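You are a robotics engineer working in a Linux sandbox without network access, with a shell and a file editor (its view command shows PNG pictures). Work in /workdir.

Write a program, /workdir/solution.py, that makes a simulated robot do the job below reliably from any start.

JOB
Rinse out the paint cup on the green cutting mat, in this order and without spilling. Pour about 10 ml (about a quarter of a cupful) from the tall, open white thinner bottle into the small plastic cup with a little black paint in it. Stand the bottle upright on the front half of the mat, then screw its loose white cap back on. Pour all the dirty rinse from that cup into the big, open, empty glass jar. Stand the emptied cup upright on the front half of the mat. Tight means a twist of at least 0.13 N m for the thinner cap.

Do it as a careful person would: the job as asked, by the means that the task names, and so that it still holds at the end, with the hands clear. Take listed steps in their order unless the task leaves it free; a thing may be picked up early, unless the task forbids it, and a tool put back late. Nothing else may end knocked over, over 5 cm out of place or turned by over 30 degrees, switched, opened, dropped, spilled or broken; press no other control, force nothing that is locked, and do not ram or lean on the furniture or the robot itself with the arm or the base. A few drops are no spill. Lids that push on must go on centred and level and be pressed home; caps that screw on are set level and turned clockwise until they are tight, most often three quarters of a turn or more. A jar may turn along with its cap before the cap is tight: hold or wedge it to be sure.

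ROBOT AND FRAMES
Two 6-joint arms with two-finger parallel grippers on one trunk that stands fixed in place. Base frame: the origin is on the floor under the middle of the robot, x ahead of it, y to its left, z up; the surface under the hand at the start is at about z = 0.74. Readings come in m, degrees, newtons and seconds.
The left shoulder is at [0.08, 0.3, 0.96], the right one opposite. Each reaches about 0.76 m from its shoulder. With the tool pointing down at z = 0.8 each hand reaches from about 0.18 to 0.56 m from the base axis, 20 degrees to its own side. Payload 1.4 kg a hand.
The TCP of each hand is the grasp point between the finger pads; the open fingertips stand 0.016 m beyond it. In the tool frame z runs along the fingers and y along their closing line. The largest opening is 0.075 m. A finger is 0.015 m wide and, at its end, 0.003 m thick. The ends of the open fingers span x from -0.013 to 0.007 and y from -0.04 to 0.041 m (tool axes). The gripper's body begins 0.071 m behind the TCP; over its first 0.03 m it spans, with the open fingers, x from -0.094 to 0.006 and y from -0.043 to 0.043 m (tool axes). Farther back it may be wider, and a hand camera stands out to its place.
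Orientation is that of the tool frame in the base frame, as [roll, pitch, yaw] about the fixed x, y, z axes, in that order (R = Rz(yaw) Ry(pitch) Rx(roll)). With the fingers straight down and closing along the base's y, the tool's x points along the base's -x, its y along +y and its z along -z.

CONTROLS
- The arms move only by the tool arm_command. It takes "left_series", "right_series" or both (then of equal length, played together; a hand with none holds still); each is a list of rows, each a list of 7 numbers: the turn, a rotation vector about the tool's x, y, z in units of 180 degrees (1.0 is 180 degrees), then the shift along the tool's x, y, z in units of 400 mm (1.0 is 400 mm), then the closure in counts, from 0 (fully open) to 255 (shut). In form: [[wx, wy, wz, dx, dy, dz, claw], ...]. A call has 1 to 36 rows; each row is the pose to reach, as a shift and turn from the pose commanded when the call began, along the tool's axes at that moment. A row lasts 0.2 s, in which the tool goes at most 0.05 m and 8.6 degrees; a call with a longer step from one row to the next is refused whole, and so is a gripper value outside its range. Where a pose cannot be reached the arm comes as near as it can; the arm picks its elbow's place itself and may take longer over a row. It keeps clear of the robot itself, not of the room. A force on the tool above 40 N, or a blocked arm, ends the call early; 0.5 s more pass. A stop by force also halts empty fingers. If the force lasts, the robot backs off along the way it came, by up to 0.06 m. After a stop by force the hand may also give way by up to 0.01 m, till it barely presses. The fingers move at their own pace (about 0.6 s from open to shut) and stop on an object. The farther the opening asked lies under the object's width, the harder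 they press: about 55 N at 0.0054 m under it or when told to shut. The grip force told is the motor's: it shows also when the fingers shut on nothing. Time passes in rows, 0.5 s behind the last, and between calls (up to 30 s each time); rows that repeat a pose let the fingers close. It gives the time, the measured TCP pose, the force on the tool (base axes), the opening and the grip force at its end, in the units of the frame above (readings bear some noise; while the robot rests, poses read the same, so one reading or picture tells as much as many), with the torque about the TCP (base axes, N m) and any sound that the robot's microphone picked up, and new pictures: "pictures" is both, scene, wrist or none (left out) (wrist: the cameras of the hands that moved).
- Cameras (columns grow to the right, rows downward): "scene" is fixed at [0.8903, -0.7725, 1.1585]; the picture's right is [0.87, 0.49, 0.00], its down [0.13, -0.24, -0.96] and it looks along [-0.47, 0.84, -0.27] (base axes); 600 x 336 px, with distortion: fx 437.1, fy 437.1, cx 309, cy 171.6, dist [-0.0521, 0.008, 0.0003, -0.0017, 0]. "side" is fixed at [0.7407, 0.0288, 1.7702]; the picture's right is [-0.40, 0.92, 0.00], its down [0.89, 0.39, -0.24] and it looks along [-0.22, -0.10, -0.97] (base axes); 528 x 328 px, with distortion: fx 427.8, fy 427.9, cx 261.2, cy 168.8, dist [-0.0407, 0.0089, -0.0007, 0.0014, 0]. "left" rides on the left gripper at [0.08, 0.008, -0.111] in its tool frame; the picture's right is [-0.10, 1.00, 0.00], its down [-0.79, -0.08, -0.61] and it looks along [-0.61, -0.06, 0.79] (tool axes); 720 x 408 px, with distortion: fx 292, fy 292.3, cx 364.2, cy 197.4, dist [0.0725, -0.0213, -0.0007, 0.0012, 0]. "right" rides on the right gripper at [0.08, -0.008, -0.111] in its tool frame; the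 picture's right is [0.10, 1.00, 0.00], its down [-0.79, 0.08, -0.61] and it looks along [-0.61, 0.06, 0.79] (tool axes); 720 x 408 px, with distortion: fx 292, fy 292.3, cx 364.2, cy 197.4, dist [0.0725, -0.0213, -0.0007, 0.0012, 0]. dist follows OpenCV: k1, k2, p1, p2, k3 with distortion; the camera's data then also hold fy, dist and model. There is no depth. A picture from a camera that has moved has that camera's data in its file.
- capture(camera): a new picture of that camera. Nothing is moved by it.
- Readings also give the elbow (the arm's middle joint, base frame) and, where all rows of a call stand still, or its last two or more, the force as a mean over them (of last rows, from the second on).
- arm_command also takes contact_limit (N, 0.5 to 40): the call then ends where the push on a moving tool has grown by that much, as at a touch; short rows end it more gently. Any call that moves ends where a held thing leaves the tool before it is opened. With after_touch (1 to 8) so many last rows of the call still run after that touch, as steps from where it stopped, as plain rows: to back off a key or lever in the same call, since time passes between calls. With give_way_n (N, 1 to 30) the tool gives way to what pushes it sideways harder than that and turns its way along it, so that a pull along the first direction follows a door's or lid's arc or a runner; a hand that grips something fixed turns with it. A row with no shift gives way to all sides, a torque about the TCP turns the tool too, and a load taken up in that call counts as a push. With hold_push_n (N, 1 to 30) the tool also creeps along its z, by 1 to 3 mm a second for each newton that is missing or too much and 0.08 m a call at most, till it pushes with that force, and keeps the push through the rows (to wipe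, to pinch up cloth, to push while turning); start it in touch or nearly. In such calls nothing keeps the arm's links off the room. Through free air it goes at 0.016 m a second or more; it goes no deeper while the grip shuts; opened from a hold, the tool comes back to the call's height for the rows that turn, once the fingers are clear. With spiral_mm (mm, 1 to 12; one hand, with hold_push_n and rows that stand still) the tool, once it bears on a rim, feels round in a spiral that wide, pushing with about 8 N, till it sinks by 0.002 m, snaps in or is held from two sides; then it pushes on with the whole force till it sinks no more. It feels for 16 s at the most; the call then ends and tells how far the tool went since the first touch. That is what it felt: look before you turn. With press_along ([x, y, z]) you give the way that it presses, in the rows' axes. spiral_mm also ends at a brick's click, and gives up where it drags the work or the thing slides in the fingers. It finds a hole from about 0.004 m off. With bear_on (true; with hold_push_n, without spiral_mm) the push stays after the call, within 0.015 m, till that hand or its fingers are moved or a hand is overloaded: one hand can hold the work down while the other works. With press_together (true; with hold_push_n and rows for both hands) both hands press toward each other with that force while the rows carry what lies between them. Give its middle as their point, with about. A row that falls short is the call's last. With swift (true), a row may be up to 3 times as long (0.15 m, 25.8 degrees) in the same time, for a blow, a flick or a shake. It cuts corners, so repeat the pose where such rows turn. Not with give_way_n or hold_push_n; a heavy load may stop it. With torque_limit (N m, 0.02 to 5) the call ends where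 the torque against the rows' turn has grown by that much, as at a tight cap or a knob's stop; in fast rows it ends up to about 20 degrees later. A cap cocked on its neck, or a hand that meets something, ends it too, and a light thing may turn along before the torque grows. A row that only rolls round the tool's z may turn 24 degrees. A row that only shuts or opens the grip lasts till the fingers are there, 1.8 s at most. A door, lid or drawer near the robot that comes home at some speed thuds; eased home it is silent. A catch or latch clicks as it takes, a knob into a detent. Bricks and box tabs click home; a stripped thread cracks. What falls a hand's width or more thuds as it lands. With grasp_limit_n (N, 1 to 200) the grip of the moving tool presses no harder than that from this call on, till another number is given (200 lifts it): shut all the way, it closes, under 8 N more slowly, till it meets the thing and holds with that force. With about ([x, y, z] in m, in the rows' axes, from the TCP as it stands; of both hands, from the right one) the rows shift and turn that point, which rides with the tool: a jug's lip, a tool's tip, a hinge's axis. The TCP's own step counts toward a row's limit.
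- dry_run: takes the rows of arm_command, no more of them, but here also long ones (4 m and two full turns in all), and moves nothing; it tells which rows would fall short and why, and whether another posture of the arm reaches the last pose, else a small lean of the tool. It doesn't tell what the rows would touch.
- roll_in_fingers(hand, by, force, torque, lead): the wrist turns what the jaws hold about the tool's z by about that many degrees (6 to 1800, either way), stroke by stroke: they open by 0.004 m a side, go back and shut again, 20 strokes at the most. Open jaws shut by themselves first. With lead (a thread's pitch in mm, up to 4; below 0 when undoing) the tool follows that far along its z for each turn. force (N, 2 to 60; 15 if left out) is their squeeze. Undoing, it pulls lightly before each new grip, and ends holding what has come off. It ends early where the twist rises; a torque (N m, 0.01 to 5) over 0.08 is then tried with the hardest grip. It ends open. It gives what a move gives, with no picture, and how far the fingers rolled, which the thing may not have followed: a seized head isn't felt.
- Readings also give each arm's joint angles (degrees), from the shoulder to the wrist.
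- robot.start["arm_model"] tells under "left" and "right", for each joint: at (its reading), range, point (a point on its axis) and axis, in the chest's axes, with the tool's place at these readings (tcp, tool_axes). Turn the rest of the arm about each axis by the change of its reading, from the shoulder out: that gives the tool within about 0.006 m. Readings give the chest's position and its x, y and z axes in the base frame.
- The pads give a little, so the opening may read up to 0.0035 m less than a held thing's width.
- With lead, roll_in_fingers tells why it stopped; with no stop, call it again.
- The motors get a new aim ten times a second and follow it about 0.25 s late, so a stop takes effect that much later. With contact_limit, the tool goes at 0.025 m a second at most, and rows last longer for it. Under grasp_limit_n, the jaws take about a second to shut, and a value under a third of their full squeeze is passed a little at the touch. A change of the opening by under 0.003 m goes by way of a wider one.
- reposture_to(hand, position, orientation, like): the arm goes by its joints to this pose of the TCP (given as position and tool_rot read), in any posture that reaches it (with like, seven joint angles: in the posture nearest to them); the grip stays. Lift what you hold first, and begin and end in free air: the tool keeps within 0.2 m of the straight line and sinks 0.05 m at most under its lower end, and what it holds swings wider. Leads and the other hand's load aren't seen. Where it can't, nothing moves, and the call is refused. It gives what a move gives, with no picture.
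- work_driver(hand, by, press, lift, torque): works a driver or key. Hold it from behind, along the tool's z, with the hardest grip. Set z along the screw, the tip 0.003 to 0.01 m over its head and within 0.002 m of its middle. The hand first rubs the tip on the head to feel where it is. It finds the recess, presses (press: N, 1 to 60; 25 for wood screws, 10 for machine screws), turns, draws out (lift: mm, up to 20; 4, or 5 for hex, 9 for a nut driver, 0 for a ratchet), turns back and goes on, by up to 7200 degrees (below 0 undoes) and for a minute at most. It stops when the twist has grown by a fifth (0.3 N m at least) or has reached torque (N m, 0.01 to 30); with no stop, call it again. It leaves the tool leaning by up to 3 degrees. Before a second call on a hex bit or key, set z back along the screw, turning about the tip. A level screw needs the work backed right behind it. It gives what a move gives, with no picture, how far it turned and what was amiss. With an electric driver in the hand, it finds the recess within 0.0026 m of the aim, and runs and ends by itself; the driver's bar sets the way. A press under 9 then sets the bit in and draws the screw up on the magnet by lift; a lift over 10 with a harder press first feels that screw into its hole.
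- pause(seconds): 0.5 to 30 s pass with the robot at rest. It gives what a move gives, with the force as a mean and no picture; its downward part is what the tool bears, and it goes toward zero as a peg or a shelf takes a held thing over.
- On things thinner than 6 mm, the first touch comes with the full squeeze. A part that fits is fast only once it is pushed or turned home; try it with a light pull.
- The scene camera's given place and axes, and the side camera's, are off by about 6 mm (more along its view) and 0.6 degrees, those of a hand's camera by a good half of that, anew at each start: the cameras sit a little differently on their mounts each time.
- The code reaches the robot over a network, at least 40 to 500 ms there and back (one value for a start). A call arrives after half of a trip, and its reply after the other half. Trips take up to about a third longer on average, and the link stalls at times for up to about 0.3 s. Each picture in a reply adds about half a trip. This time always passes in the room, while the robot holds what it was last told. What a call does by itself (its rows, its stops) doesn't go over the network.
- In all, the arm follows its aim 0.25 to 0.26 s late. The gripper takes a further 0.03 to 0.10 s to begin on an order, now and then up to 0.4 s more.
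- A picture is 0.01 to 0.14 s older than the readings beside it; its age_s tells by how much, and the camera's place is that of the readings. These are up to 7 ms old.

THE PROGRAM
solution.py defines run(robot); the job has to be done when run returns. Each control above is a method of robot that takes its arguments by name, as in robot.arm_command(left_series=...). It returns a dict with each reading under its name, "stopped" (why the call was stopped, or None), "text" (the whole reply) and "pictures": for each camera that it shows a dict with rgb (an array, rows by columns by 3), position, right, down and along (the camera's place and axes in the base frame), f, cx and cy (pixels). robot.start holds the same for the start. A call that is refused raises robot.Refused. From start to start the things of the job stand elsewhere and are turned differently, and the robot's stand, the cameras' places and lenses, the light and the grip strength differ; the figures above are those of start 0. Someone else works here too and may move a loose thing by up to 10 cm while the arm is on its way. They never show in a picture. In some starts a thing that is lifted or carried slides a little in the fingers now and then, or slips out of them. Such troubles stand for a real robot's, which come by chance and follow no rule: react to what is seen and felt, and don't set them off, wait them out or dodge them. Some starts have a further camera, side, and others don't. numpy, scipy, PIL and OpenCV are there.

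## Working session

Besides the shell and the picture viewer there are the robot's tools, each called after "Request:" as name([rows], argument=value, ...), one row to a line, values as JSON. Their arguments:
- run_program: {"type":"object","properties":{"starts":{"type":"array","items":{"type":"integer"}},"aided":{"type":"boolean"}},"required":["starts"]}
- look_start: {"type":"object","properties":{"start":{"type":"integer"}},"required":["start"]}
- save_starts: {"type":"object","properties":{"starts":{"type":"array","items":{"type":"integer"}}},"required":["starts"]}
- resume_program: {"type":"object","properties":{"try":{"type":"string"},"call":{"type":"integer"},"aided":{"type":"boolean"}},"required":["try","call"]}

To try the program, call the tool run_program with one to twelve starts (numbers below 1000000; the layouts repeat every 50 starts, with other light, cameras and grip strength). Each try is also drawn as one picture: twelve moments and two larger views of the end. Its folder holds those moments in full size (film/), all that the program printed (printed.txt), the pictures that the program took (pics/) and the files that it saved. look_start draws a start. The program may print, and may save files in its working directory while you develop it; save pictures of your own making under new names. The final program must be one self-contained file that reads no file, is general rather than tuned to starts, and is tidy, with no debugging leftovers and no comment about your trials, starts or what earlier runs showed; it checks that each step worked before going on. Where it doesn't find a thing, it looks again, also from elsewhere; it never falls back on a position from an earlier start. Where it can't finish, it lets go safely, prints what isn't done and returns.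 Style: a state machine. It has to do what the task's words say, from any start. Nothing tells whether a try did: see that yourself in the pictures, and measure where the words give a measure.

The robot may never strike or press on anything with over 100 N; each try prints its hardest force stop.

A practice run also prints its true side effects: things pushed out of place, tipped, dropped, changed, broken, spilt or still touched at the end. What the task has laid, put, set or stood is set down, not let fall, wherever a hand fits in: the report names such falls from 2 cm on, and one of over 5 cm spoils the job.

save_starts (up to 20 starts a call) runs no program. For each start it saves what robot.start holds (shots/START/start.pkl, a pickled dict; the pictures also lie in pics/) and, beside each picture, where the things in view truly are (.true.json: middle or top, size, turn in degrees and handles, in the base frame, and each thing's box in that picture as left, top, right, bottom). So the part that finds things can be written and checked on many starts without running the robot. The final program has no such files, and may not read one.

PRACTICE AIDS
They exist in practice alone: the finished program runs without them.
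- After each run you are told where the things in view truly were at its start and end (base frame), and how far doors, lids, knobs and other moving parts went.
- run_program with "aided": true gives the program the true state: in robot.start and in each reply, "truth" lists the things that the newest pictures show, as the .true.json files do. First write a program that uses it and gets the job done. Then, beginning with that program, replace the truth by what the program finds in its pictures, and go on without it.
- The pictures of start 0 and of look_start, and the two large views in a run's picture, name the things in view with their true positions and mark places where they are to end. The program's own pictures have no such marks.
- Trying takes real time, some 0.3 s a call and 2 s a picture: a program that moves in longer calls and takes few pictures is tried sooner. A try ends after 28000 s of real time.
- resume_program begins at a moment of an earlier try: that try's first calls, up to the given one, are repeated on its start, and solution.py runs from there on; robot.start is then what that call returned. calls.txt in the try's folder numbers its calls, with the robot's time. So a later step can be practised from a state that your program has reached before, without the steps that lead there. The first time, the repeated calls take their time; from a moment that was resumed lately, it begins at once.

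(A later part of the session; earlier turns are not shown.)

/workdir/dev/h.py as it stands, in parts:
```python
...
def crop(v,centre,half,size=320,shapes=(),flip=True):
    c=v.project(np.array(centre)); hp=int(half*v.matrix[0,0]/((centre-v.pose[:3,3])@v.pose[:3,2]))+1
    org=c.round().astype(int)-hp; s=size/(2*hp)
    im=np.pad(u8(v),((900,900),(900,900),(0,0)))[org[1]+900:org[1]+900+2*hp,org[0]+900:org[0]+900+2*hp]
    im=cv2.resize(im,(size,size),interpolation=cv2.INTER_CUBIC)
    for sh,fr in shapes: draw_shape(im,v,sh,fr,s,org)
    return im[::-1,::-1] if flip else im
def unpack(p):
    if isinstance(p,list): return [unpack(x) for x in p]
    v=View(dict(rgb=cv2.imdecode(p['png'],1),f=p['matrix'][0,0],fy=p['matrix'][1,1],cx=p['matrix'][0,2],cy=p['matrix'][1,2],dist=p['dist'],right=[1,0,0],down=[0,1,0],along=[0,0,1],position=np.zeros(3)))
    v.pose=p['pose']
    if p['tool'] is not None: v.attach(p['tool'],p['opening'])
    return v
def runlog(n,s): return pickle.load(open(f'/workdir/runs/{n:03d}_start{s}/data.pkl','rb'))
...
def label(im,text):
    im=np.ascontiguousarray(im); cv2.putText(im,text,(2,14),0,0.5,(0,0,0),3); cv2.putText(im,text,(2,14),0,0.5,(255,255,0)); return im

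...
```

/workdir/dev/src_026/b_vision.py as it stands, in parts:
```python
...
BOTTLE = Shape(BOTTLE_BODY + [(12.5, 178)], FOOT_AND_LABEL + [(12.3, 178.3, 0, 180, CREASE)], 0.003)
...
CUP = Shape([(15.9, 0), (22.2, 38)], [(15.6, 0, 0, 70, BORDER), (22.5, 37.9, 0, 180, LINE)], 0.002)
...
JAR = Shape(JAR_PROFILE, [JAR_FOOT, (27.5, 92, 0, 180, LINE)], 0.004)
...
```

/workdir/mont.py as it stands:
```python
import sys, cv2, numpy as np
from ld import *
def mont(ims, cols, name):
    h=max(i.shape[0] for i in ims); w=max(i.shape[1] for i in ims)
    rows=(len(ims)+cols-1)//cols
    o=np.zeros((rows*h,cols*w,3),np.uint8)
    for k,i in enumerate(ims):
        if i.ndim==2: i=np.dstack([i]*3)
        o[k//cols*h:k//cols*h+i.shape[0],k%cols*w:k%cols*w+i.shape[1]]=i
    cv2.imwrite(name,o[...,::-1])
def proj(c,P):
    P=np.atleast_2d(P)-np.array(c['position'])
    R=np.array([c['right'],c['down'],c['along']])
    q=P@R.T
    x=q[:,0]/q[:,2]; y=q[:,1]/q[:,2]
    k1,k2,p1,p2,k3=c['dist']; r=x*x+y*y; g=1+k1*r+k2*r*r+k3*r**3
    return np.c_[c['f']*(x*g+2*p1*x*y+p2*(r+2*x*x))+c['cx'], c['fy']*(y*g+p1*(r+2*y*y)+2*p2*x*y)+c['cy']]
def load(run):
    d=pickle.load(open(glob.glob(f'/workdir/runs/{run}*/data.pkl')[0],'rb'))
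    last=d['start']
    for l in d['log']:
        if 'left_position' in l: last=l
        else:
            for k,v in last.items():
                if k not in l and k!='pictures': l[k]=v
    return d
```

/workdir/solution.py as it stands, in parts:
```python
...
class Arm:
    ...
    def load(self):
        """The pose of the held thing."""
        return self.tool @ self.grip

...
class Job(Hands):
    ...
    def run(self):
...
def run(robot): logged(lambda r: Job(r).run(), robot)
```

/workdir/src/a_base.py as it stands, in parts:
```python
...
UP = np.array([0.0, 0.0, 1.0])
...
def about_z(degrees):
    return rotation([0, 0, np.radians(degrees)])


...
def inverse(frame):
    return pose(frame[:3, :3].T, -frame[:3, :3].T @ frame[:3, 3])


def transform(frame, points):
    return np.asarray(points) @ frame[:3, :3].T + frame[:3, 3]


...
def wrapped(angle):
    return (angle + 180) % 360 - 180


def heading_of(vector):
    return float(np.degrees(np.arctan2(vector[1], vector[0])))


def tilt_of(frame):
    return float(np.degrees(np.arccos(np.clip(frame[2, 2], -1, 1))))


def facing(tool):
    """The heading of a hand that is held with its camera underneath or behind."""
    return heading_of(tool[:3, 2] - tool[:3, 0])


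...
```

View /workdir/runs/027_start549/film.png

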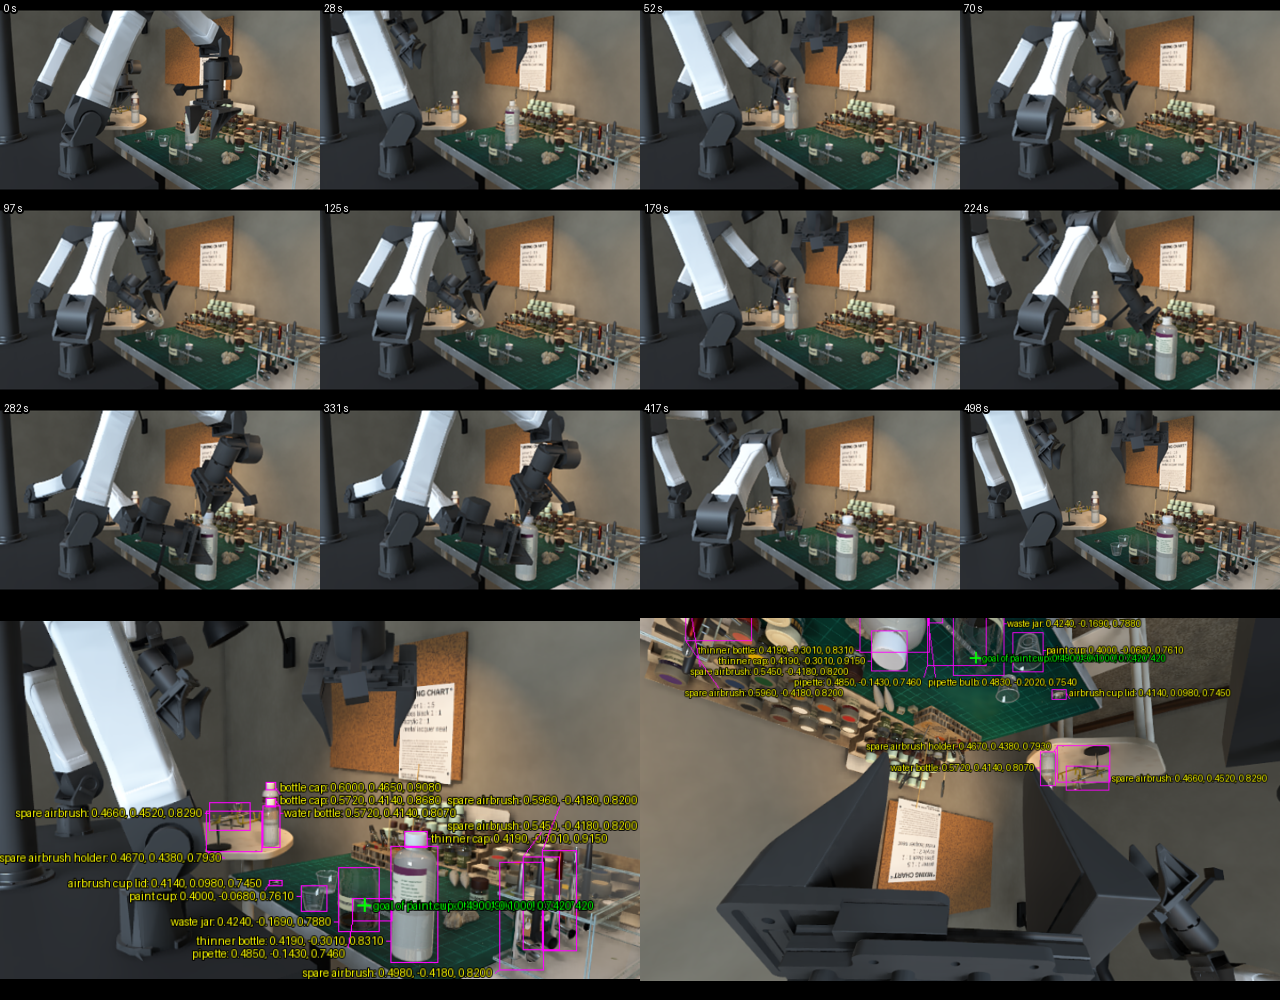

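```bash
cd /workdir && cut -c1-120 runs/027_start549/log.txt | grep -v "steer\|stroke\|settle\|grasped\|splash" | head -100; cat dev/m3.py; grep -l spilt runs/*/* 2>/dev/null | head
```

```text
0 c0 STATE first_survey 0.39
1 c4 things bottle [607.5 -33.4] cap [541.8 -90.4] cup [477.1 94.9] spare cup [478.6 -4.7] jar [426.1 -169.2]
2 c8 STATE measure_paint 8.47
3 c11 confirm cup True 0.94 [0.05 0.08 0.02]
4 c13 left 3.73
5 c13 STATE take_bottle 8.94
6 c16 confirm bottle True 0.78 [-0.6 1.1 0.6]
7 c19 confirm bottle False 0.68 [1.4 -0.6 0.8]
9 c22 confirm bottle False 0.76 [-0.1 0.5 1.5]
11 c26 grip bottle 0.66 58.80 [-1.8 0.6 0.3 -0.0 -0.4 0.1] [0.66 0.66 0.66 0.36 0.39 0.42 0.36]
12 c27 STATE aim_bottle 10.79
13 c30 tilting 35 55.77
14 c33 grip bottle 0.73 58.80 [0.07 -0.37 -0.55 0.05 0.07 -0.14] [0.73 0.73 0.72 0.43 0.42 0.45 0.42]
15 c33 tilting 64 38.82
16 c36 grip bottle 0.78 58.80 [0.10 0.09 -0.07 -0.03 -0.04 0.10] [0.78 0.78 0.78 0.45 0.45 0.45 0.42]
17 c36 STATE watch_cup 12.61
18 c36 pour -136.19 59.98 18.30 13.76 3.73
19 c38 STATE pour_thinner 13.14
20 c39 confirm cup True 0.94 [0.11 -0.11 -0.09]
21 c39 level 3.17 63.59
22 c40 grip bottle 0.79 58.80 [-0.01 0.00 0.01 -0.00 -0.01 0.01] [0.79 0.79 0.79 0.48 0.43 0.48 0.43]
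24 c40 tilting 83.63 30.79
25 c43 confirm cup True 0.94 [0.00 -0.04 -0.10]
26 c43 level 3.33 64.31
27 c44 grip bottle 0.75 58.80 [-0.26 -0.05 0.09 0.02 -0.10 -0.05] [0.75 0.75 0.75 0.45 0.44 0.46 0.39]
29 c44 tilting 84.01 30.73
30 c47 confirm cup True 0.95 [0.01 0.00 -0.08]
31 c47 level 3.17 64.57
32 c48 grip bottle 0.74 58.80 [-0.19 -0.00 0.06 0.02 -0.05 -0.05] [0.74 0.74 0.74 0.47 0.42 0.45 0.40]
34 c48 tilting 84.39 30.62
35 c51 confirm cup True 0.94 [-0.01 0.01 -0.08]
36 c51 level 3.02 64.32
37 c52 grip bottle 0.74 58.80 [0.13 -0.03 0.01 -0.00 0.04 0.00] [0.74 0.74 0.73 0.47 0.44 0.44 0.40]
39 c52 tilting 84.77 30.39
40 c55 confirm cup True 0.94 [0.12 0.06 -0.08]
41 c55 level 3.33 64.64
42 c56 grip bottle 0.73 58.80 [-0.04 0.07 -0.08 -0.01 0.03 0.03] [0.73 0.73 0.73 0.47 0.44 0.45 0.41]
44 c56 tilting 85.15 30.36
45 c59 confirm cup True 0.94 [-0.05 -0.05 -0.08]
46 c59 level 3.57 64.44
47 c60 grip bottle 0.74 58.80 [0.04 -0.08 0.10 0.01 -0.05 -0.03] [0.74 0.74 0.74 0.47 0.44 0.44 0.40]
49 c60 tilting 85.53 30.21
50 c63 confirm cup True 0.94 [-0.09 -0.09 -0.07]
51 c63 level 4.46 64.62
52 c64 grip bottle 0.73 58.80 [-0.03 0.10 -0.18 -0.01 0.07 0.04] [0.73 0.73 0.73 0.47 0.44 0.44 0.40]
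54 c64 tilting 85.96 30.06
55 c67 confirm cup True 0.94 [0.02 -0.00 -0.06]
56 c67 level 6.64 64.39
57 c68 grip bottle 0.73 58.80 [-0.03 -0.11 0.26 0.01 -0.11 -0.03] [0.73 0.73 0.73 0.43 0.42 0.44 0.40]
59 c68 tilting 86.04 30.04
60 c71 confirm cup True 0.94 [-0.11 -0.04 -0.06]
61 c71 level 9.76 64.76
62 c72 grip bottle 0.73 58.80 [0.07 0.19 -0.28 -0.03 0.10 0.08] [0.73 0.73 0.73 0.49 0.45 0.44 0.40]
64 c72 tilting 86.09 30.04
65 c75 confirm cup True 0.94 [0.11 0.07 -0.06]
66 c75 level 10.78 64.41
67 c76 grip bottle 0.76 58.80 [-0.08 -0.15 0.22 0.02 -0.11 -0.07] [0.76 0.76 0.75 0.46 0.45 0.45 0.40]
69 c76 tilting 86.12 30.11
70 c79 confirm cup True 0.94 [0.02 0.01 -0.06]
71 c79 level 12.21 64.49
72 c80 grip bottle 0.75 58.80 [-0.14 -0.05 0.10 0.01 -0.07 -0.03] [0.75 0.75 0.75 0.41 0.44 0.43 0.37]
74 c80 tilting 86.04 30.21
75 c83 confirm cup True 0.93 [-0.08 -0.00 -0.06]
76 c83 level 14.69 64.47
77 c83 STATE right_bottle 18.03
78 c85 tilting 0 39.42
79 c88 grip bottle 0.70 58.80 [0.05 0.14 -0.06 -0.03 0.09 0.10] [0.70 0.70 0.70 0.49 0.44 0.43 0.37]
80 c88 STATE stand_bottle 18.25
81 c89 site bottle [419.0 -294.0]
82 c94 grip bottle 0.61 58.80 [1.3 0.9 -2.1 -0.1 1.0 0.4] [0.61 0.61 0.61 0.40 0.41 0.41 0.33]
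83 c96 down [0.1 0.8 10.2] 0.36 [-1.9 3.2 0.6]
84 c98 down [1.1 -1.2 3.6] 0.33 [1.1 -2.4 1.0]
85 c100 down [1.4 -1.7 1.9] 0.53 [-0.9 1.1 3.5]
86 c104 confirm bottle False 0.60 [0.7 -2.3 2.7]
87 c106 STATE check_dose 205.46
88 c109 confirm cup True 0.93 [-0.05 0.21 0.03]
89 c111 left 14.69
90 c111 STATE take_cap 206.04
91 c114 confirm cap True 0.92 [0.20 0.17 -0.01]
92 c117 confirm cap True 0.90 [0.20 0.24 -0.15]
94 c120 confirm cap True 0.83 [0.63 -0.49 -0.34]
96 c124 grip cap 0.73 29.00 [-0.75 0.18 0.38 -0.24 -0.20 0.17] [0.73 0.73]
97 c125 STATE steady_bottle 207.80
98 c130 confirm bottle True 0.73 [0.02 0.37 0.44]
99 c133 confirm bottle False 0.65 [-0.5 0.1 1.3]
101 c136 confirm bottle False 0.63 [-1.6 0.9 -0.5]
103 c140 grip cap 0.68 29.00 [-0.19 -0.13 -0.01 0.36 -0.45 -0.26] [0.68 0.68]
104 c143 grip cap 0.72 29.00 [0.38 0.19 -0.13 -0.54 0.66 0.38] [0.72 0.72]
105 c143 neck 0.67 [2.4 -2.8 0.0] [-0.30 -0.22 0.81] [True, True]
106 c143 STATE set_cap_on 209.62
120 c159 felt [-0.7 -0.5 173.2]
121 c162 grip cap 0.56 29.00 [-0.26 0.03 0.19 -0.04 -0.09 0.03] [0.56 0.55]
122 c162 seat [-0.1 -0.2 168.6] 0.23 [3.1 -1.6 1.6]
124 c166 STATE tighten_cap 209.89
139 c206 stop stopped in row 17
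143 c214 stop stopped in row 3 
145 c224 STATE take_cup 210.58
146 c227 confirm cup True 0.94 [0.03 0.08 0.02]
147 c229 left 14.79
148 c232 confirm cup True 0.93 [0.12 -0.27 -0.07]
from h import *
import sys
ims=[]
for a in sys.argv[1:]:
    n,s,i=map(int,a.split(':')); l=runlog(n,s)['log'][i]; vs=unpack(l['view'])
    for v in (vs if isinstance(vs,list) else [vs]):
        sh=SHAPES.get(l['args'][0]) if l['args'] and isinstance(l['args'][0],str) else dict(capped=CAP,seat=CAP,neck=NECK,level=CUP,left=CUP).get(l['label'])
        ims.append(label((draw_support(v,sh,l['frame']) if sh and 'frame' in l else u8(v))[::-1,::-1],a+' '+l['text'][:60]))
mont(ims,2,'/workdir/v/a.png')
```

```bash
cd /workdir/dev && cat > s1.py <<'E'
from h import *
import sys
def lip(shape,f):
    r=shape.profile[-1,0]; a=np.radians(np.arange(360)); p=transform(f,np.c_[r*np.cos(a),r*np.sin(a),np.full(360,shape.height)]); return p[p[:,2].argmin()]
for n in map(int,sys.argv[1:]):
  for d in sorted(glob.glob(f'/workdir/runs/{n:03d}_start*')):
    s=int(d.split('start')[1]); L=runlog(n,s)['log']; out=[];state='';last=''
    for l in L:
        if l['label']=='STATE': state=l['args'][0]
        if l['label']=='level':
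            f=l['bottle']; h=heading_of(f[:3,2]); o=about_z(-h)@(lip(BOTTLE,f)-l['frame'][:3,3]-CUP.height*UP); last=f'bottle h{h:.0f} {(o*1000).round()}'
        if l['label']=='confirm' and l['args'][0]=='jar': jar=l['frame']
        if l['label']=='grip' and state=='empty_cup' and tilt_of(l['frame'])>20:
            f=l['frame']; h=heading_of(f[:3,2]); o=about_z(-h)@(lip(CUP,f)-jar[:3,3]-JAR.height*UP); T=l['view']['tool']; g=inverse(f)@T
            if tilt_of(f)>90: out.append(f'h{h:.0f} p{tilt_of(g)-90:.0f} s{wrapped(facing(g)-heading_of(-f[2,:3])):.0f}')
            out.append(f'{tilt_of(f):.0f}:{(o*1000).round().astype(int)}')
    print(n,s,last,'| cup',*out)
E
python3 s1.py 25 26 27
```

```text
25 120 bottle h-97 [-5.  1. 72.] | cup 34:[-5  0 41] 65:[-7  0 17] h121 p50 s-32 102:[-7  1 22]
25 204 bottle h-122 [-6.  0. 68.] | cup 34:[-5 -3 40] 65:[-6  0 17] h114 p39 s-32 102:[-8  1 15]
25 213 bottle h-126 [-7. -1. 69.] | cup 34:[-6  0 42] 65:[-6  1 17] h123 p41 s-48 102:[-8  0 25]
25 301 bottle h-135 [-7.  1. 69.] | cup 35:[-8  0 39] 65:[-7  2 17] h-92 p37 s48 105:[-11  -1  18]
25 305 bottle h-127 [-7. -0. 69.] | cup 35:[-7  1 41] 65:[-6 -2 16] h-97 p50 s32 102:[-8  0 22]
25 309 bottle h-121 [-7.  0. 70.] | cup 35:[-8  0 43] 65:[-8 -1 20] h118 p50 s-32 102:[-8  0 22]
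25 312 bottle h-141 [-7.  0. 67.] | cup 35:[-5  0 39] 65:[-6  1 17] h104 p50 s-32 102:[-7 -1 26]
25 317 bottle h-125 [-8.  2. 70.] | cup 34:[-7  0 40] 65:[-8  0 20] h116 p50 s-17 102:[-7 -2 16]
25 324 bottle h140 [-9. -0. 67.] | cup 34:[-6 -1 40] 65:[-8  0 18] h119 p50 s-17 102:[-8 -1 15]
25 340 bottle h135 [-5.  1. 64.] | cup 35:[-6  0 41] 64:[-7  0 18] h116 p42 s-17 102:[-6 -2 14]
26 400 bottle h130 [-8. -1. 68.] | cup 35:[-6  0 40] 65:[-9  0 22] h112 p42 s-16 102:[-8 -1 15]
26 402 bottle h-116 [-8. -0. 68.] | cup 34:[-5 -1 42] 65:[-7  1 17] h41 p41 s-32 102:[-7 -1 22]
26 406 bottle h-116 [-7.  0. 70.] | cup 35:[-7  0 36] 64:[-6  0 21] h44 p42 s-48 102:[-8 -1 26]
26 411 bottle h-134 [-8. -1. 66.] | cup 31:[-4  1 44] 65:[-6  2 20] h-48 p42 s48 102:[-7  2 27]
26 415 bottle h-128 [-7. -1. 70.] | cup 34:[-6  0 39] 65:[-8  0 22] h104 p50 s-32 101:[-7 -1 21]
26 418 bottle h-136 [-6. -1. 67.] | cup 34:[-6  1 34] 65:[-7 -2 22] h43 p42 s-48 102:[-7 -1 26]
26 421 bottle h137 [-9.  1. 64.] | cup
26 433 bottle h134 [-9. -1. 69.] | cup 36:[-6  2 41] 64:[-7 -2 21] h-140 p42 s48 102:[-7  0 24]
26 7 bottle h-135 [-7. -1. 67.] | cup 37:[-7 -2 40] 65:[-8  1 17] h-76 p45 s16 98:[-5  2 14]
26 8 bottle h-113 [-6.  1. 71.] | cup 34:[-5  0 39] 65:[-7  1 20] h117 p50 s-16 102:[-7 -1 15]
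27 421 bottle h139 [-8.  4. 67.] | cup 35:[-6  0 39] 65:[-7  0 22] h114 p50 s-16 102:[-8 -2 15]
27 504 bottle h-132 [-7. -0. 69.] | cup 34:[-6  1 40] 65:[-6  0 18] h114 p43 s-32 102:[-8  2 17]
27 513 bottle h-126 [-6.  0. 70.] | cup 33:[-4  0 39] 65:[-8  1 20] h113 p42 s-48 102:[-7  0 24]
27 519 bottle h-141 [-6.  1. 69.] | cup 35:[-6  0 39] 65:[-9  1 24] h-101 p42 s31 102:[-7 -2 15]
27 523 bottle h-124 [-7.  0. 69.] | cup 31:[-5  6 40] 64:[-6 -1 21] h47 p49 s-47 102:[-7  2 28]
27 526 bottle h-129 [-7.  0. 69.] | cup 34:[-4  0 40] 65:[-8  0 18] h118 p50 s-32 102:[-7 -3 21]
27 530 bottle h-126 [-6.  0. 70.] | cup 35:[-5  0 39] 65:[-8  1 20] h113 p52 s-32 102:[-8 -1 27]
27 537 bottle h-133 [-8. -1. 69.] | cup 33:[-7  2 42] 65:[-6 -1 19] h114 p42 s-32 102:[-8  1 17]
27 541 bottle h-128 [-8. -1. 67.] | cup 35:[-6 -4 41] 64:[-6  0 20] h-73 p51 s16 102:[-7  1 15]
27 549 bottle h-136 [-8.  1. 70.] | cup 34:[-5  0 40] 65:[-7  0 22] h109 p50 s-16 102:[-6 -2 15]
```

```bash
cd /workdir && sed -n '84,90p;100,107p;246,250p' runs/027_start549/calls.txt | cut -c1-200; echo 'def run(robot): pass' > solution.py; cut -c1-120 runs/027_start421/log.txt | grep -v "steer\|stroke\|settle\|grasped\|splash\|confirm cup" | sed -n 8,75p
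```

```text
84 139.3 s dry_run
85 142.8 s arm_command
86 143.0 s dry_run
87 147.8 s arm_command
88 148.0 s capture
89 148.8 s capture
90 179.1 s dry_run
100 197.0 s arm_command
101 198.8 s arm_command
102 199.0 s dry_run
103 202.1 s arm_command
104 202.3 s capture
105 202.8 s dry_run
106 208.1 s arm_command
107 208.6 s dry_run
246 425.2 s dry_run
247 431.1 s arm_command
248 431.3 s capture
249 431.8 s capture
250 432.2 s dry_run
9 c22 confirm bottle False 0.70 [0.1 -0.2 1.5]
11 c26 grip bottle 0.69 59.80 [-1.7 0.0 0.3 -0.0 -0.4 0.1] [0.69 0.69 0.55 0.42 0.37 0.38 0.34]
12 c27 STATE aim_bottle 34.36
13 c30 tilting 35 53.48
14 c33 grip bottle 0.72 59.80 [-0.01 0.20 -0.16 0.00 -0.04 -0.00] [0.72 0.72 0.72 0.50 0.40 0.41 0.38]
15 c33 tilting 64 38.88
16 c36 grip bottle 0.81 59.80 [0.14 -0.01 -0.31 -0.00 0.12 0.01] [0.81 0.81 0.81 0.56 0.48 0.44 0.41]
17 c36 STATE watch_cup 36.50
18 c36 pour 137.44 -60.00 17.67 9.35 3.65
19 c38 STATE pour_thinner 37.09
21 c39 level 4.05 64.31
22 c40 grip bottle 0.82 59.80 [-0.04 -0.07 0.06 0.01 -0.03 -0.04] [0.82 0.82 0.82 0.56 0.47 0.44 0.43]
24 c40 tilting 83.66 32.91
26 c43 level 3.81 64.56
27 c44 grip bottle 0.81 59.80 [-0.29 0.02 -0.07 -0.01 -0.03 0.02] [0.81 0.82 0.81 0.57 0.46 0.43 0.40]
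29 c44 tilting 84.02 32.57
31 c47 level 3.81 64.54
32 c48 grip bottle 0.79 59.30 [-0.3 0.5 2.2 -0.1 -2.7 0.3] [0.79 0.80 0.80 0.55 0.48 0.43 0.41]
33 c48 STATE watch_cup 38.31
34 c48 pour 137.44 -59.85 20.40 20.53 3.65
35 c50 STATE pour_thinner 38.89
37 c51 level 3.89 62.91
38 c52 grip bottle 0.79 59.30 [-0.06 -0.01 0.12 0.01 -0.14 -0.02] [0.79 0.79 0.79 0.55 0.48 0.43 0.43]
40 c52 tilting 84.41 32.66
42 c55 level 3.97 64.55
43 c56 grip bottle 0.80 59.30 [-0.30 -0.09 -0.11 -0.01 -0.07 0.04] [0.80 0.79 0.80 0.55 0.47 0.44 0.40]
45 c56 tilting 84.79 32.67
47 c59 level 4.54 64.58
48 c60 grip bottle 0.80 59.30 [0.10 0.02 0.11 0.01 0.05 -0.02] [0.80 0.80 0.80 0.57 0.47 0.43 0.43]
50 c60 tilting 85.21 32.60
52 c63 level 4.79 64.47
53 c64 grip bottle 0.80 58.60 [-0.4 -0.1 1.1 0.0 -1.3 -0.0] [0.80 0.80 0.80 0.57 0.49 0.44 0.44]
55 c64 tilting 85.60 30.49
57 c67 level 6.64 64.82
58 c68 grip bottle 0.80 58.60 [-0.20 -0.04 -0.02 -0.00 -0.03 0.01] [0.80 0.80 0.80 0.51 0.47 0.44 0.45]
60 c68 tilting 85.70 30.69
62 c71 level 9.11 64.68
63 c72 grip bottle 0.80 58.60 [0.01 0.04 0.07 -0.00 -0.05 0.01] [0.80 0.80 0.80 0.50 0.48 0.44 0.44]
65 c72 tilting 85.77 30.70
67 c75 level 11.54 64.70
68 c76 grip bottle 0.80 58.80 [-0.05 -0.03 0.01 0.00 -0.01 -0.00] [0.80 0.80 0.80 0.51 0.46 0.45 0.37]
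70 c76 tilting 85.67 30.94
72 c79 level 12.41 64.74
73 c80 grip bottle 0.79 58.60 [-4.8 -0.7 12.8 0.2 -7.4 -0.3] [0.79 0.80 0.80 0.55 0.55 0.52 0.35]
74 c80 STATE watch_cup 41.99
75 c80 pour 137.44 -59.99 29.29 30.13 3.65
76 c80 STATE right_bottle 42.48
77 c82 tilting 0 33.41
78 c85 grip bottle 0.69 58.60 [-0.79 -0.04 0.92 0.01 -0.61 -0.02] [0.69 0.69 0.69 0.48 0.44 0.44 0.36]
79 c85 STATE aim_bottle 42.70
80 c88 tilting 35 35.79
81 c91 grip bottle 0.81 58.60 [-0.8 0.0 3.5 0.0 -2.2 -0.0] [0.81 0.81 0.81 0.52 0.52 0.50 0.43]
82 c91 tilting 64 37.17
83 c94 grip bottle 0.83 58.60 [-3.2 0.1 5.7 -0.0 -3.5 0.0] [0.83 0.83 0.83 0.56 0.53 0.44 0.44]
84 c94 STATE watch_cup 44.53
85 c94 pour 137.46 -30.00 35.63 19.55 3.65
86 c96 STATE pour_thinner 44.99
88 c97 level 13.39 60.95
89 c97 STATE right_bottle 45.12
90 c102 grip bottle 0.71 58.60 [-0.85 0.06 0.95 -0.02 -0.62 0.02] [0.71 0.71 0.71 0.51 0.45 0.38 0.35]
91 c102 STATE stand_bottle 45.44
92 c103 site bottle [434.0 -279.0]
93 c106 grip bottle 0.73 58.60 [0.72 -0.02 -0.68 -0.02 0.33 0.03] [0.73 0.72 0.73 0.49 0.41 0.38 0.36]
94 c108 down [-0.5 1.4 5.7] 0.56 [-0.50 -0.20 0.40]
95 c110 down [3.8 1.3 1.1] 0.74 [0.0 0.1 1.9]
96 c112 down [4.3 -0.5 0.5] 1.03 [-2.0 -0.3 4.2]
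97 c116 confirm bottle True 0.64 [-0.8 1.9 0.5]
98 c118 STATE check_dose 209.70
```

Request:
resume_program(try="027_start549", call=88)

```text
start 549: the program ran to its end; ended at 148 s after 0 calls; force stops 0; side effects: thinner is still touched; picture: runs/028_start549/film.png
truly, at the start (base frame, m): thinner bottle middle [0.605, -0.033, 0.831], turned 166.0 degrees; paint cup middle [0.475, 0.095, 0.761], turned -179.0 degrees; green cutting mat top [0.49, -0.1, 0.742], turned -90.0 degrees; waste jar middle [0.424, -0.169, 0.788], turned -101.0 degrees; spare airbrush middle [0.498, -0.418, 0.82], turned 162.0 degrees; spare airbrush middle [0.466, 0.452, 0.829], turned -68.0 degrees; spare airbrush holder middle [0.467, 0.438, 0.793], turned -90.0 degrees; spare airbrush middle [0.545, -0.418, 0.82], turned 162.0 degrees; bottle cap middle [0.572, 0.414, 0.868], turned -90.0 degrees; pipette middle [0.485, -0.143, 0.746], turned 88.0 degrees; water bottle middle [0.572, 0.414, 0.807], turned -90.0 degrees; cotton wad middle [0.575, -0.256, 0.75]; spare airbrush middle [0.596, -0.418, 0.82], turned 162.0 degrees; airbrush cup lid middle [0.414, 0.098, 0.745], turned -90.0 degrees; paint cap middle [0.627, -0.361, 0.788], turned -142.0 degrees; bottle cap middle [0.6, 0.465, 0.908], turned -82.0 degrees
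truly, at the end (base frame, m): thinner bottle middle [0.489, 0.107, 0.882], turned 154.0 degrees; paint cup middle [0.475, 0.095, 0.761], turned -179.0 degrees; green cutting mat top [0.49, -0.1, 0.742], turned -90.0 degrees; waste jar middle [0.424, -0.169, 0.788], turned -101.0 degrees; airbrush cup lid middle [0.414, 0.098, 0.745], turned -90.0 degrees; thinner cup middle [0.476, -0.005, 0.761], turned -130.0 degrees; clip stick middle [0.704, 0.059, 0.852], turned -90.0 degrees; beige stick's clip lever middle [0.704, 0.052, 0.936], turned to -0.0 degrees (shut 0.0, open 20.0); red clamp lever middle [0.69, 0.13, 0.783], turned to -0.0 degrees (shut 0.0, open 40.0); spring clamp middle [0.704, 0.121, 0.783], turned 152.0 degrees; thinner cap middle [0.54, -0.09, 0.75], turned -90.0 degrees; bamboo skewer middle [0.724, 0.0, 0.871], turned -90.0 degrees; grey clamp lever middle [0.731, 0.1, 0.8], turned to -0.0 degrees (shut 0.0, open 40.0); spring clamp middle [0.731, 0.115, 0.793], turned -90.0 degrees; clip stick middle [0.711, -0.035, 0.855], turned -90.0 degrees; cutting mat middle [0.587, -0.087, 0.741], turned -90.0 degrees
truly, parts that move: beige stick's clip lever turns from 0 (shut) to 20 (open) degrees: -0 at the start, -0 to -0 on the way, -0 at the end; red clamp lever turns from 0 (shut) to 40 (open) degrees: -0 at the start, -0 to -0 on the way, -0 at the end; grey clamp lever turns from 0 (shut) to 40 (open) degrees: -0 at the start, -0 to -0 on the way, -0 at the end; silver stick's clip lever turns from 0 (shut) to 20 (open) degrees: -0 at the start, -0 to -0 on the way, -0 at the end
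```

Request:
resume_program(try="027_start549", call=249)

```text
start 549: the program ran to its end; ended at 432 s after 0 calls; force stops 0; side effects: paint cup is still touched; picture: runs/029_start549/film.png
truly, at the start (base frame, m): thinner bottle middle [0.605, -0.033, 0.831], turned 166.0 degrees; paint cup middle [0.475, 0.095, 0.761], turned -179.0 degrees; green cutting mat top [0.49, -0.1, 0.742], turned -90.0 degrees; waste jar middle [0.424, -0.169, 0.788], turned -101.0 degrees; spare airbrush middle [0.498, -0.418, 0.82], turned 162.0 degrees; spare airbrush middle [0.466, 0.452, 0.829], turned -68.0 degrees; spare airbrush holder middle [0.467, 0.438, 0.793], turned -90.0 degrees; spare airbrush middle [0.545, -0.418, 0.82], turned 162.0 degrees; bottle cap middle [0.572, 0.414, 0.868], turned -90.0 degrees; pipette middle [0.485, -0.143, 0.746], turned 88.0 degrees; water bottle middle [0.572, 0.414, 0.807], turned -90.0 degrees; cotton wad middle [0.575, -0.256, 0.75]; spare airbrush middle [0.596, -0.418, 0.82], turned 162.0 degrees; airbrush cup lid middle [0.414, 0.098, 0.745], turned -90.0 degrees; paint cap middle [0.627, -0.361, 0.788], turned -142.0 degrees; bottle cap middle [0.6, 0.465, 0.908], turned -82.0 degrees
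truly, at the end (base frame, m): thinner bottle middle [0.419, -0.301, 0.831], turned -180.0 degrees; paint cup middle [0.408, -0.198, 0.866], turned -174.0 degrees; green cutting mat top [0.49, -0.1, 0.742], turned -90.0 degrees; waste jar middle [0.424, -0.169, 0.788], turned -101.0 degrees; thinner cap middle [0.419, -0.301, 0.915], turned -1.0 degrees; pipette bulb middle [0.483, -0.202, 0.754], slid to -0.0 (shut 0.0, open 0.005); pipette middle [0.485, -0.143, 0.746], turned 88.0 degrees; cotton wad middle [0.575, -0.257, 0.75]; thinner cup middle [0.476, -0.005, 0.761], turned -130.0 degrees; spare airbrush middle [0.498, -0.418, 0.82], turned 162.0 degrees; cutting mat middle [0.587, -0.087, 0.741], turned -90.0 degrees; spare airbrush middle [0.545, -0.418, 0.82], turned 162.0 degrees; paint cap middle [0.67, -0.23, 0.783], turned -90.0 degrees; paint cap middle [0.627, -0.361, 0.788], turned -142.0 degrees; paint jar middle [0.67, -0.23, 0.765], turned -90.0 degrees; primer jar middle [0.627, -0.361, 0.768], turned -142.0 degrees
truly, parts that move: beige stick's clip lever turns from 0 (shut) to 20 (open) degrees: -0 at the start, -0 to -0 on the way, -0 at the end; red clamp lever turns from 0 (shut) to 40 (open) degrees: -0 at the start, -0 to -0 on the way, -0 at the end; grey clamp lever turns from 0 (shut) to 40 (open) degrees: -0 at the start, -0 to -0 on the way, -0 at the end; pipette bulb slides from 0 (shut) to 5 (open) mm: -0 at the start, -0 to -0 on the way, -0 at the end; silver stick's clip lever turns from 0 (shut) to 20 (open) degrees: -0 at the start, -0 to -0 on the way, -0 at the end; grey clamp lever turns from 0 (shut) to 40 (open) degrees: -0 at the start, -0 to -0 on the way, -0 at the end; grey clamp lever turns from 0 (shut) to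 40 (open) degrees: -0 at the start, -0 to -0 on the way, -0 at the end
```

```bash
cd /workdir/dev && cat > t.py <<'E'
from h import *
for s,cs in ((549,range(236,263)),):
    C=runlog(27,s)['calls']
    for c in cs:
        n,k,r=C[c-1]
        if n=='arm_command':
            rows=np.array(k.get('right_series',k.get('left_series'))); p=np.vstack([np.zeros(3),rows[:,3:6]*400]); v=np.diff(p,axis=0); a=np.diff(np.vstack([np.zeros(3),v,np.zeros(3)]),axis=0)
            print(c,len(rows),r['right_position'],r['right_tool_rot'],'v',np.linalg.norm(v,axis=1).round().astype(int),'a',np.linalg.norm(a,axis=1).max().round())
E
python3 t.py
```

```text
237 12 [0.4744, 0.0945, 0.7776] [178.7, 40.4, -138.2] v [10  4  7  7  7  7  7  7  7  4  2  0] a 10.0
239 9 [0.4721, 0.0917, 0.7739] [178.7, 39.5, -138.0] v [ 7  5  3  3 11  3  2  1  0] a 13.0
241 2 [0.4744, 0.0938, 0.7755] [178.7, 39.9, -137.9] v [0 0] a 0.0
243 12 [0.4755, 0.0937, 0.8225] [178.8, 39.8, -138.0] v [16  7  6  6  6  6  6  6  4  2  0  0] a 16.0
247 26 [0.4074, -0.2005, 0.8777] [178.2, 39.7, -133.1] v [ 4 11 17 17 17 13 16 15 16 17 17 17 17 17 17 17 17 17 18 17 17 17 17 14 19  6] a 20.0
251 17 [0.4225, -0.2024, 0.8873] [-172.1, 6.1, -102.4] v [4 1 2 2 1 1 1 1 1 1 1 1 1 1 1 1 0] a 4.0
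254 33 [0.4301, -0.192, 0.8802] [-164.8, -23.1, -84.6] v [0 0 0 0 0 1 1 1 1 1 1 1 1 1 1 2 1 1 1 1 0 1 1 1 0 1 1 1 1 2 2 0 0] a 2.0
257 36 [0.4257, -0.1728, 0.879] [-148.7, -58.2, -95.1] v [1 1 2 1 1 1 1 1 1 1 1 1 1 1 1 1 1 1 1 1 1 1 0 0 0 0 0 0 0 0 0 0 0 0 0 0] a 1.0
259 5 [0.4257, -0.1727, 0.879] [-148.7, -58.2, -95.1] v [0 0 0 0 0] a 0.0
262 35 [0.4079, -0.2027, 0.8787] [178.4, 39.4, -132.9] v [5 3 2 2 2 2 2 2 2 2 2 2 2 2 1 2 2 2 2 5 1 1 1 1 1 1 1 1 1 2 2 2 2 1 1] a 5.0
```

```bash
cd /workdir/dev && cat > rp.py <<'E'
"""rp.py run start first last [rows]: a solution that repeats the recorded moves first..last"""
import sys,pickle
n,s,a,b=map(int,sys.argv[1:5]); C=pickle.load(open(f'/workdir/runs/{n:03d}_start{s}/data.pkl','rb'))['calls']
K=[k for m,k,r in C[a-1:b] if m=='arm_command']
if len(sys.argv)>5: K[-1]={q:v[:int(sys.argv[5])] if 'series' in q else v for q,v in K[-1].items()}
open('/workdir/solution.py','w').write(f'K={K!r}\ndef run(robot):\n    for k in K: robot.arm_command(**k)\n    robot.capture(camera="right"); robot.capture(camera="left"); robot.capture(camera="scene")\n')
E
python3 rp.py 27 549 250 255
```

```text
(no output)
```

Request:
resume_program(try="027_start549", call=249)

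```text
start 549: the program ran to its end; ended at 444 s after 5 calls; force stops 0; side effects: paint cup tipped; paint cup is still touched; picture: runs/030_start549/film.png
truly, at the start (base frame, m): thinner bottle middle [0.605, -0.033, 0.831], turned 166.0 degrees; paint cup middle [0.475, 0.095, 0.761], turned -179.0 degrees; green cutting mat top [0.49, -0.1, 0.742], turned -90.0 degrees; waste jar middle [0.424, -0.169, 0.788], turned -101.0 degrees; spare airbrush middle [0.498, -0.418, 0.82], turned 162.0 degrees; spare airbrush middle [0.466, 0.452, 0.829], turned -68.0 degrees; spare airbrush holder middle [0.467, 0.438, 0.793], turned -90.0 degrees; spare airbrush middle [0.545, -0.418, 0.82], turned 162.0 degrees; bottle cap middle [0.572, 0.414, 0.868], turned -90.0 degrees; pipette middle [0.485, -0.143, 0.746], turned 88.0 degrees; water bottle middle [0.572, 0.414, 0.807], turned -90.0 degrees; cotton wad middle [0.575, -0.256, 0.75]; spare airbrush middle [0.596, -0.418, 0.82], turned 162.0 degrees; airbrush cup lid middle [0.414, 0.098, 0.745], turned -90.0 degrees; paint cap middle [0.627, -0.361, 0.788], turned -142.0 degrees; bottle cap middle [0.6, 0.465, 0.908], turned -82.0 degrees
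truly, at the end (base frame, m): thinner bottle middle [0.419, -0.301, 0.831], turned -180.0 degrees; paint cup middle [0.434, -0.202, 0.871], turned -146.0 degrees; green cutting mat top [0.49, -0.1, 0.742], turned -90.0 degrees; waste jar middle [0.424, -0.169, 0.788], turned -101.0 degrees; thinner cap middle [0.419, -0.301, 0.915], turned -1.0 degrees; pipette middle [0.485, -0.143, 0.746], turned 88.0 degrees; cotton wad middle [0.575, -0.257, 0.75]; thinner cup middle [0.476, -0.005, 0.761], turned -130.0 degrees; cutting mat middle [0.587, -0.087, 0.741], turned -90.0 degrees; spare airbrush middle [0.498, -0.418, 0.82], turned 162.0 degrees; paint cap middle [0.67, -0.23, 0.783], turned -90.0 degrees; spare airbrush middle [0.545, -0.418, 0.82], turned 162.0 degrees; paint jar middle [0.67, -0.23, 0.765], turned -90.0 degrees; paint cap middle [0.627, -0.361, 0.788], turned -142.0 degrees; primer jar middle [0.627, -0.361, 0.768], turned -142.0 degrees; spare airbrush middle [0.596, -0.418, 0.82], turned 162.0 degrees
truly, parts that move: pipette bulb slides from 0 (shut) to 5 (open) mm: -0 at the start, -0 to -0 on the way, -0 at the end
```

```bash
cd /workdir/dev && python3 rp.py 27 549 250 260
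```

```text
(no output)
```

Request:
resume_program(try="027_start549", call=249)

```text
start 549: the program ran to its end; ended at 454 s after 7 calls; force stops 0; side effects: paint cup tipped; paint cup is still touched; picture: runs/031_start549/film.png
truly, at the start (base frame, m): thinner bottle middle [0.605, -0.033, 0.831], turned 166.0 degrees; paint cup middle [0.475, 0.095, 0.761], turned -179.0 degrees; green cutting mat top [0.49, -0.1, 0.742], turned -90.0 degrees; waste jar middle [0.424, -0.169, 0.788], turned -101.0 degrees; spare airbrush middle [0.498, -0.418, 0.82], turned 162.0 degrees; spare airbrush middle [0.466, 0.452, 0.829], turned -68.0 degrees; spare airbrush holder middle [0.467, 0.438, 0.793], turned -90.0 degrees; spare airbrush middle [0.545, -0.418, 0.82], turned 162.0 degrees; bottle cap middle [0.572, 0.414, 0.868], turned -90.0 degrees; pipette middle [0.485, -0.143, 0.746], turned 88.0 degrees; water bottle middle [0.572, 0.414, 0.807], turned -90.0 degrees; cotton wad middle [0.575, -0.256, 0.75]; spare airbrush middle [0.596, -0.418, 0.82], turned 162.0 degrees; airbrush cup lid middle [0.414, 0.098, 0.745], turned -90.0 degrees; paint cap middle [0.627, -0.361, 0.788], turned -142.0 degrees; bottle cap middle [0.6, 0.465, 0.908], turned -82.0 degrees
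truly, at the end (base frame, m): thinner bottle middle [0.419, -0.301, 0.831], turned -180.0 degrees; paint cup middle [0.431, -0.187, 0.878], turned -167.0 degrees; green cutting mat top [0.49, -0.1, 0.742], turned -90.0 degrees; waste jar middle [0.424, -0.169, 0.788], turned -101.0 degrees; thinner cap middle [0.419, -0.301, 0.915], turned -1.0 degrees; pipette middle [0.485, -0.143, 0.746], turned 88.0 degrees; thinner cup middle [0.476, -0.005, 0.761], turned -130.0 degrees; cotton wad middle [0.575, -0.257, 0.75]; cutting mat middle [0.587, -0.087, 0.741], turned -90.0 degrees; paint cap middle [0.67, -0.23, 0.783], turned -90.0 degrees; spare airbrush middle [0.498, -0.418, 0.82], turned 162.0 degrees; paint jar middle [0.67, -0.23, 0.765], turned -90.0 degrees; spare airbrush middle [0.545, -0.418, 0.82], turned 162.0 degrees; paint cap middle [0.627, -0.361, 0.788], turned -142.0 degrees; primer jar middle [0.627, -0.361, 0.768], turned -142.0 degrees; airbrush cup lid middle [0.414, 0.098, 0.745], turned -90.0 degrees
truly, parts that move: pipette bulb slides from 0 (shut) to 5 (open) mm: -0 at the start, -0 to -0 on the way, -0 at the end
```

```bash
cd /workdir && echo 'def run(robot): pass' > solution.py; sed -n '249,285p' runs/027_start549/calls.txt | tr '\n' ';'; cat runs/031_start549/calls.txt | tail -8
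```

```text
249 431.8 s capture;250 432.2 s dry_run;251 436.3 s arm_command;252 436.5 s capture;253 436.9 s dry_run;254 444.2 s arm_command;255 444.5 s capture;256 444.9 s dry_run;257 452.9 s arm_command;258 453.1 s dry_run;259 454.8 s arm_command;260 455.0 s capture;261 455.4 s dry_run;262 463.1 s arm_command;263 463.4 s capture;264 463.9 s dry_run;265 471.8 s arm_command;266 472.1 s capture;267 472.5 s dry_run;268 474.6 s arm_command;269 474.9 s dry_run;270 477.4 s arm_command;271 477.6 s dry_run;272 479.5 s arm_command;273 481.3 s arm_command;274 481.5 s dry_run;275 483.8 s arm_command;276 484.0 s capture;277 484.5 s dry_run;278 488.8 s arm_command;279 489.3 s dry_run;280 492.8 s arm_command;281 493.0 s capture;282 493.4 s dry_run;283 496.9 s arm_command;284 497.1 s capture;285 497.5 s capture;249 431.8 s capture
250 436.0 s arm_command
251 443.3 s arm_command
252 451.2 s arm_command
253 452.9 s arm_command
254 453.1 s capture
255 453.5 s capture
256 453.8 s capture
```

Request:
resume_program(try="027_start549", call=262)

```text
start 549: the program ran to its end; ended at 463 s after 0 calls; force stops 0; side effects: paint cup is still touched; something was spilt; picture: runs/032_start549/film.png
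truly, at the start (base frame, m): thinner bottle middle [0.605, -0.033, 0.831], turned 166.0 degrees; paint cup middle [0.475, 0.095, 0.761], turned -179.0 degrees; green cutting mat top [0.49, -0.1, 0.742], turned -90.0 degrees; waste jar middle [0.424, -0.169, 0.788], turned -101.0 degrees; spare airbrush middle [0.498, -0.418, 0.82], turned 162.0 degrees; spare airbrush middle [0.466, 0.452, 0.829], turned -68.0 degrees; spare airbrush holder middle [0.467, 0.438, 0.793], turned -90.0 degrees; spare airbrush middle [0.545, -0.418, 0.82], turned 162.0 degrees; bottle cap middle [0.572, 0.414, 0.868], turned -90.0 degrees; pipette middle [0.485, -0.143, 0.746], turned 88.0 degrees; water bottle middle [0.572, 0.414, 0.807], turned -90.0 degrees; cotton wad middle [0.575, -0.256, 0.75]; spare airbrush middle [0.596, -0.418, 0.82], turned 162.0 degrees; airbrush cup lid middle [0.414, 0.098, 0.745], turned -90.0 degrees; paint cap middle [0.627, -0.361, 0.788], turned -142.0 degrees; bottle cap middle [0.6, 0.465, 0.908], turned -82.0 degrees
truly, at the end (base frame, m): thinner bottle middle [0.419, -0.301, 0.831], turned -180.0 degrees; paint cup middle [0.409, -0.2, 0.867], turned -174.0 degrees; green cutting mat top [0.49, -0.1, 0.742], turned -90.0 degrees; waste jar middle [0.424, -0.169, 0.788], turned -101.0 degrees; thinner cap middle [0.419, -0.301, 0.915], turned -1.0 degrees; pipette bulb middle [0.483, -0.202, 0.754], slid to -0.0 (shut 0.0, open 0.005); pipette middle [0.485, -0.143, 0.746], turned 88.0 degrees; cotton wad middle [0.575, -0.257, 0.75]; thinner cup middle [0.476, -0.005, 0.761], turned -130.0 degrees; spare airbrush middle [0.498, -0.418, 0.82], turned 162.0 degrees; cutting mat middle [0.587, -0.087, 0.741], turned -90.0 degrees; spare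 airbrush middle [0.545, -0.418, 0.82], turned 162.0 degrees; paint cap middle [0.67, -0.23, 0.783], turned -90.0 degrees; paint cap middle [0.627, -0.361, 0.788], turned -142.0 degrees; paint jar middle [0.67, -0.23, 0.765], turned -90.0 degrees; primer jar middle [0.627, -0.361, 0.768], turned -142.0 degrees
truly, parts that move: pipette bulb slides from 0 (shut) to 5 (open) mm: -0 at the start, -0 to -0 on the way, -0 at the end
```

```bash
cd /workdir/dev && rm -f ../v/a.png && cat > t.py <<'E'
from h import *
ims=[]
for s,idx in ((549,(161,163,173)),(421,(174,176,186))):
    L=runlog(27,s)['log']; jar=[l for l in L if l['label']=='confirm' and l['args'][0]=='jar'][-1]['frame']
    for i in idx:
        v=unpack(L[i]['view']); ims.append(label(crop(v,jar[:3,3]+(0.08 if i!=idx[2] else 0.03)*UP,0.075,480),f'{s}:{i}'))
mont(ims,3,'/workdir/v/a.png')
E
python3 t.py; ls ../runs/032_start549/ ../runs/032_start549/film ../runs/030_start549/pics
```

```text
../runs/030_start549/pics:
291_right.json
291_right.png
294_right.json
294_right.png
295_left.json
295_left.png
296_scene.json
296_scene.png

../runs/032_start549/:
calls.txt
film
film.png
printed.txt
solution.py

../runs/032_start549/film:
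00_431s.png
01_431s.png
02_431s.png
03_455s.png
04_455s.png
05_455s.png
06_455s.png
07_455s.png
08_455s.png
09_463s.png
10_463s.png
11_463s.png
```

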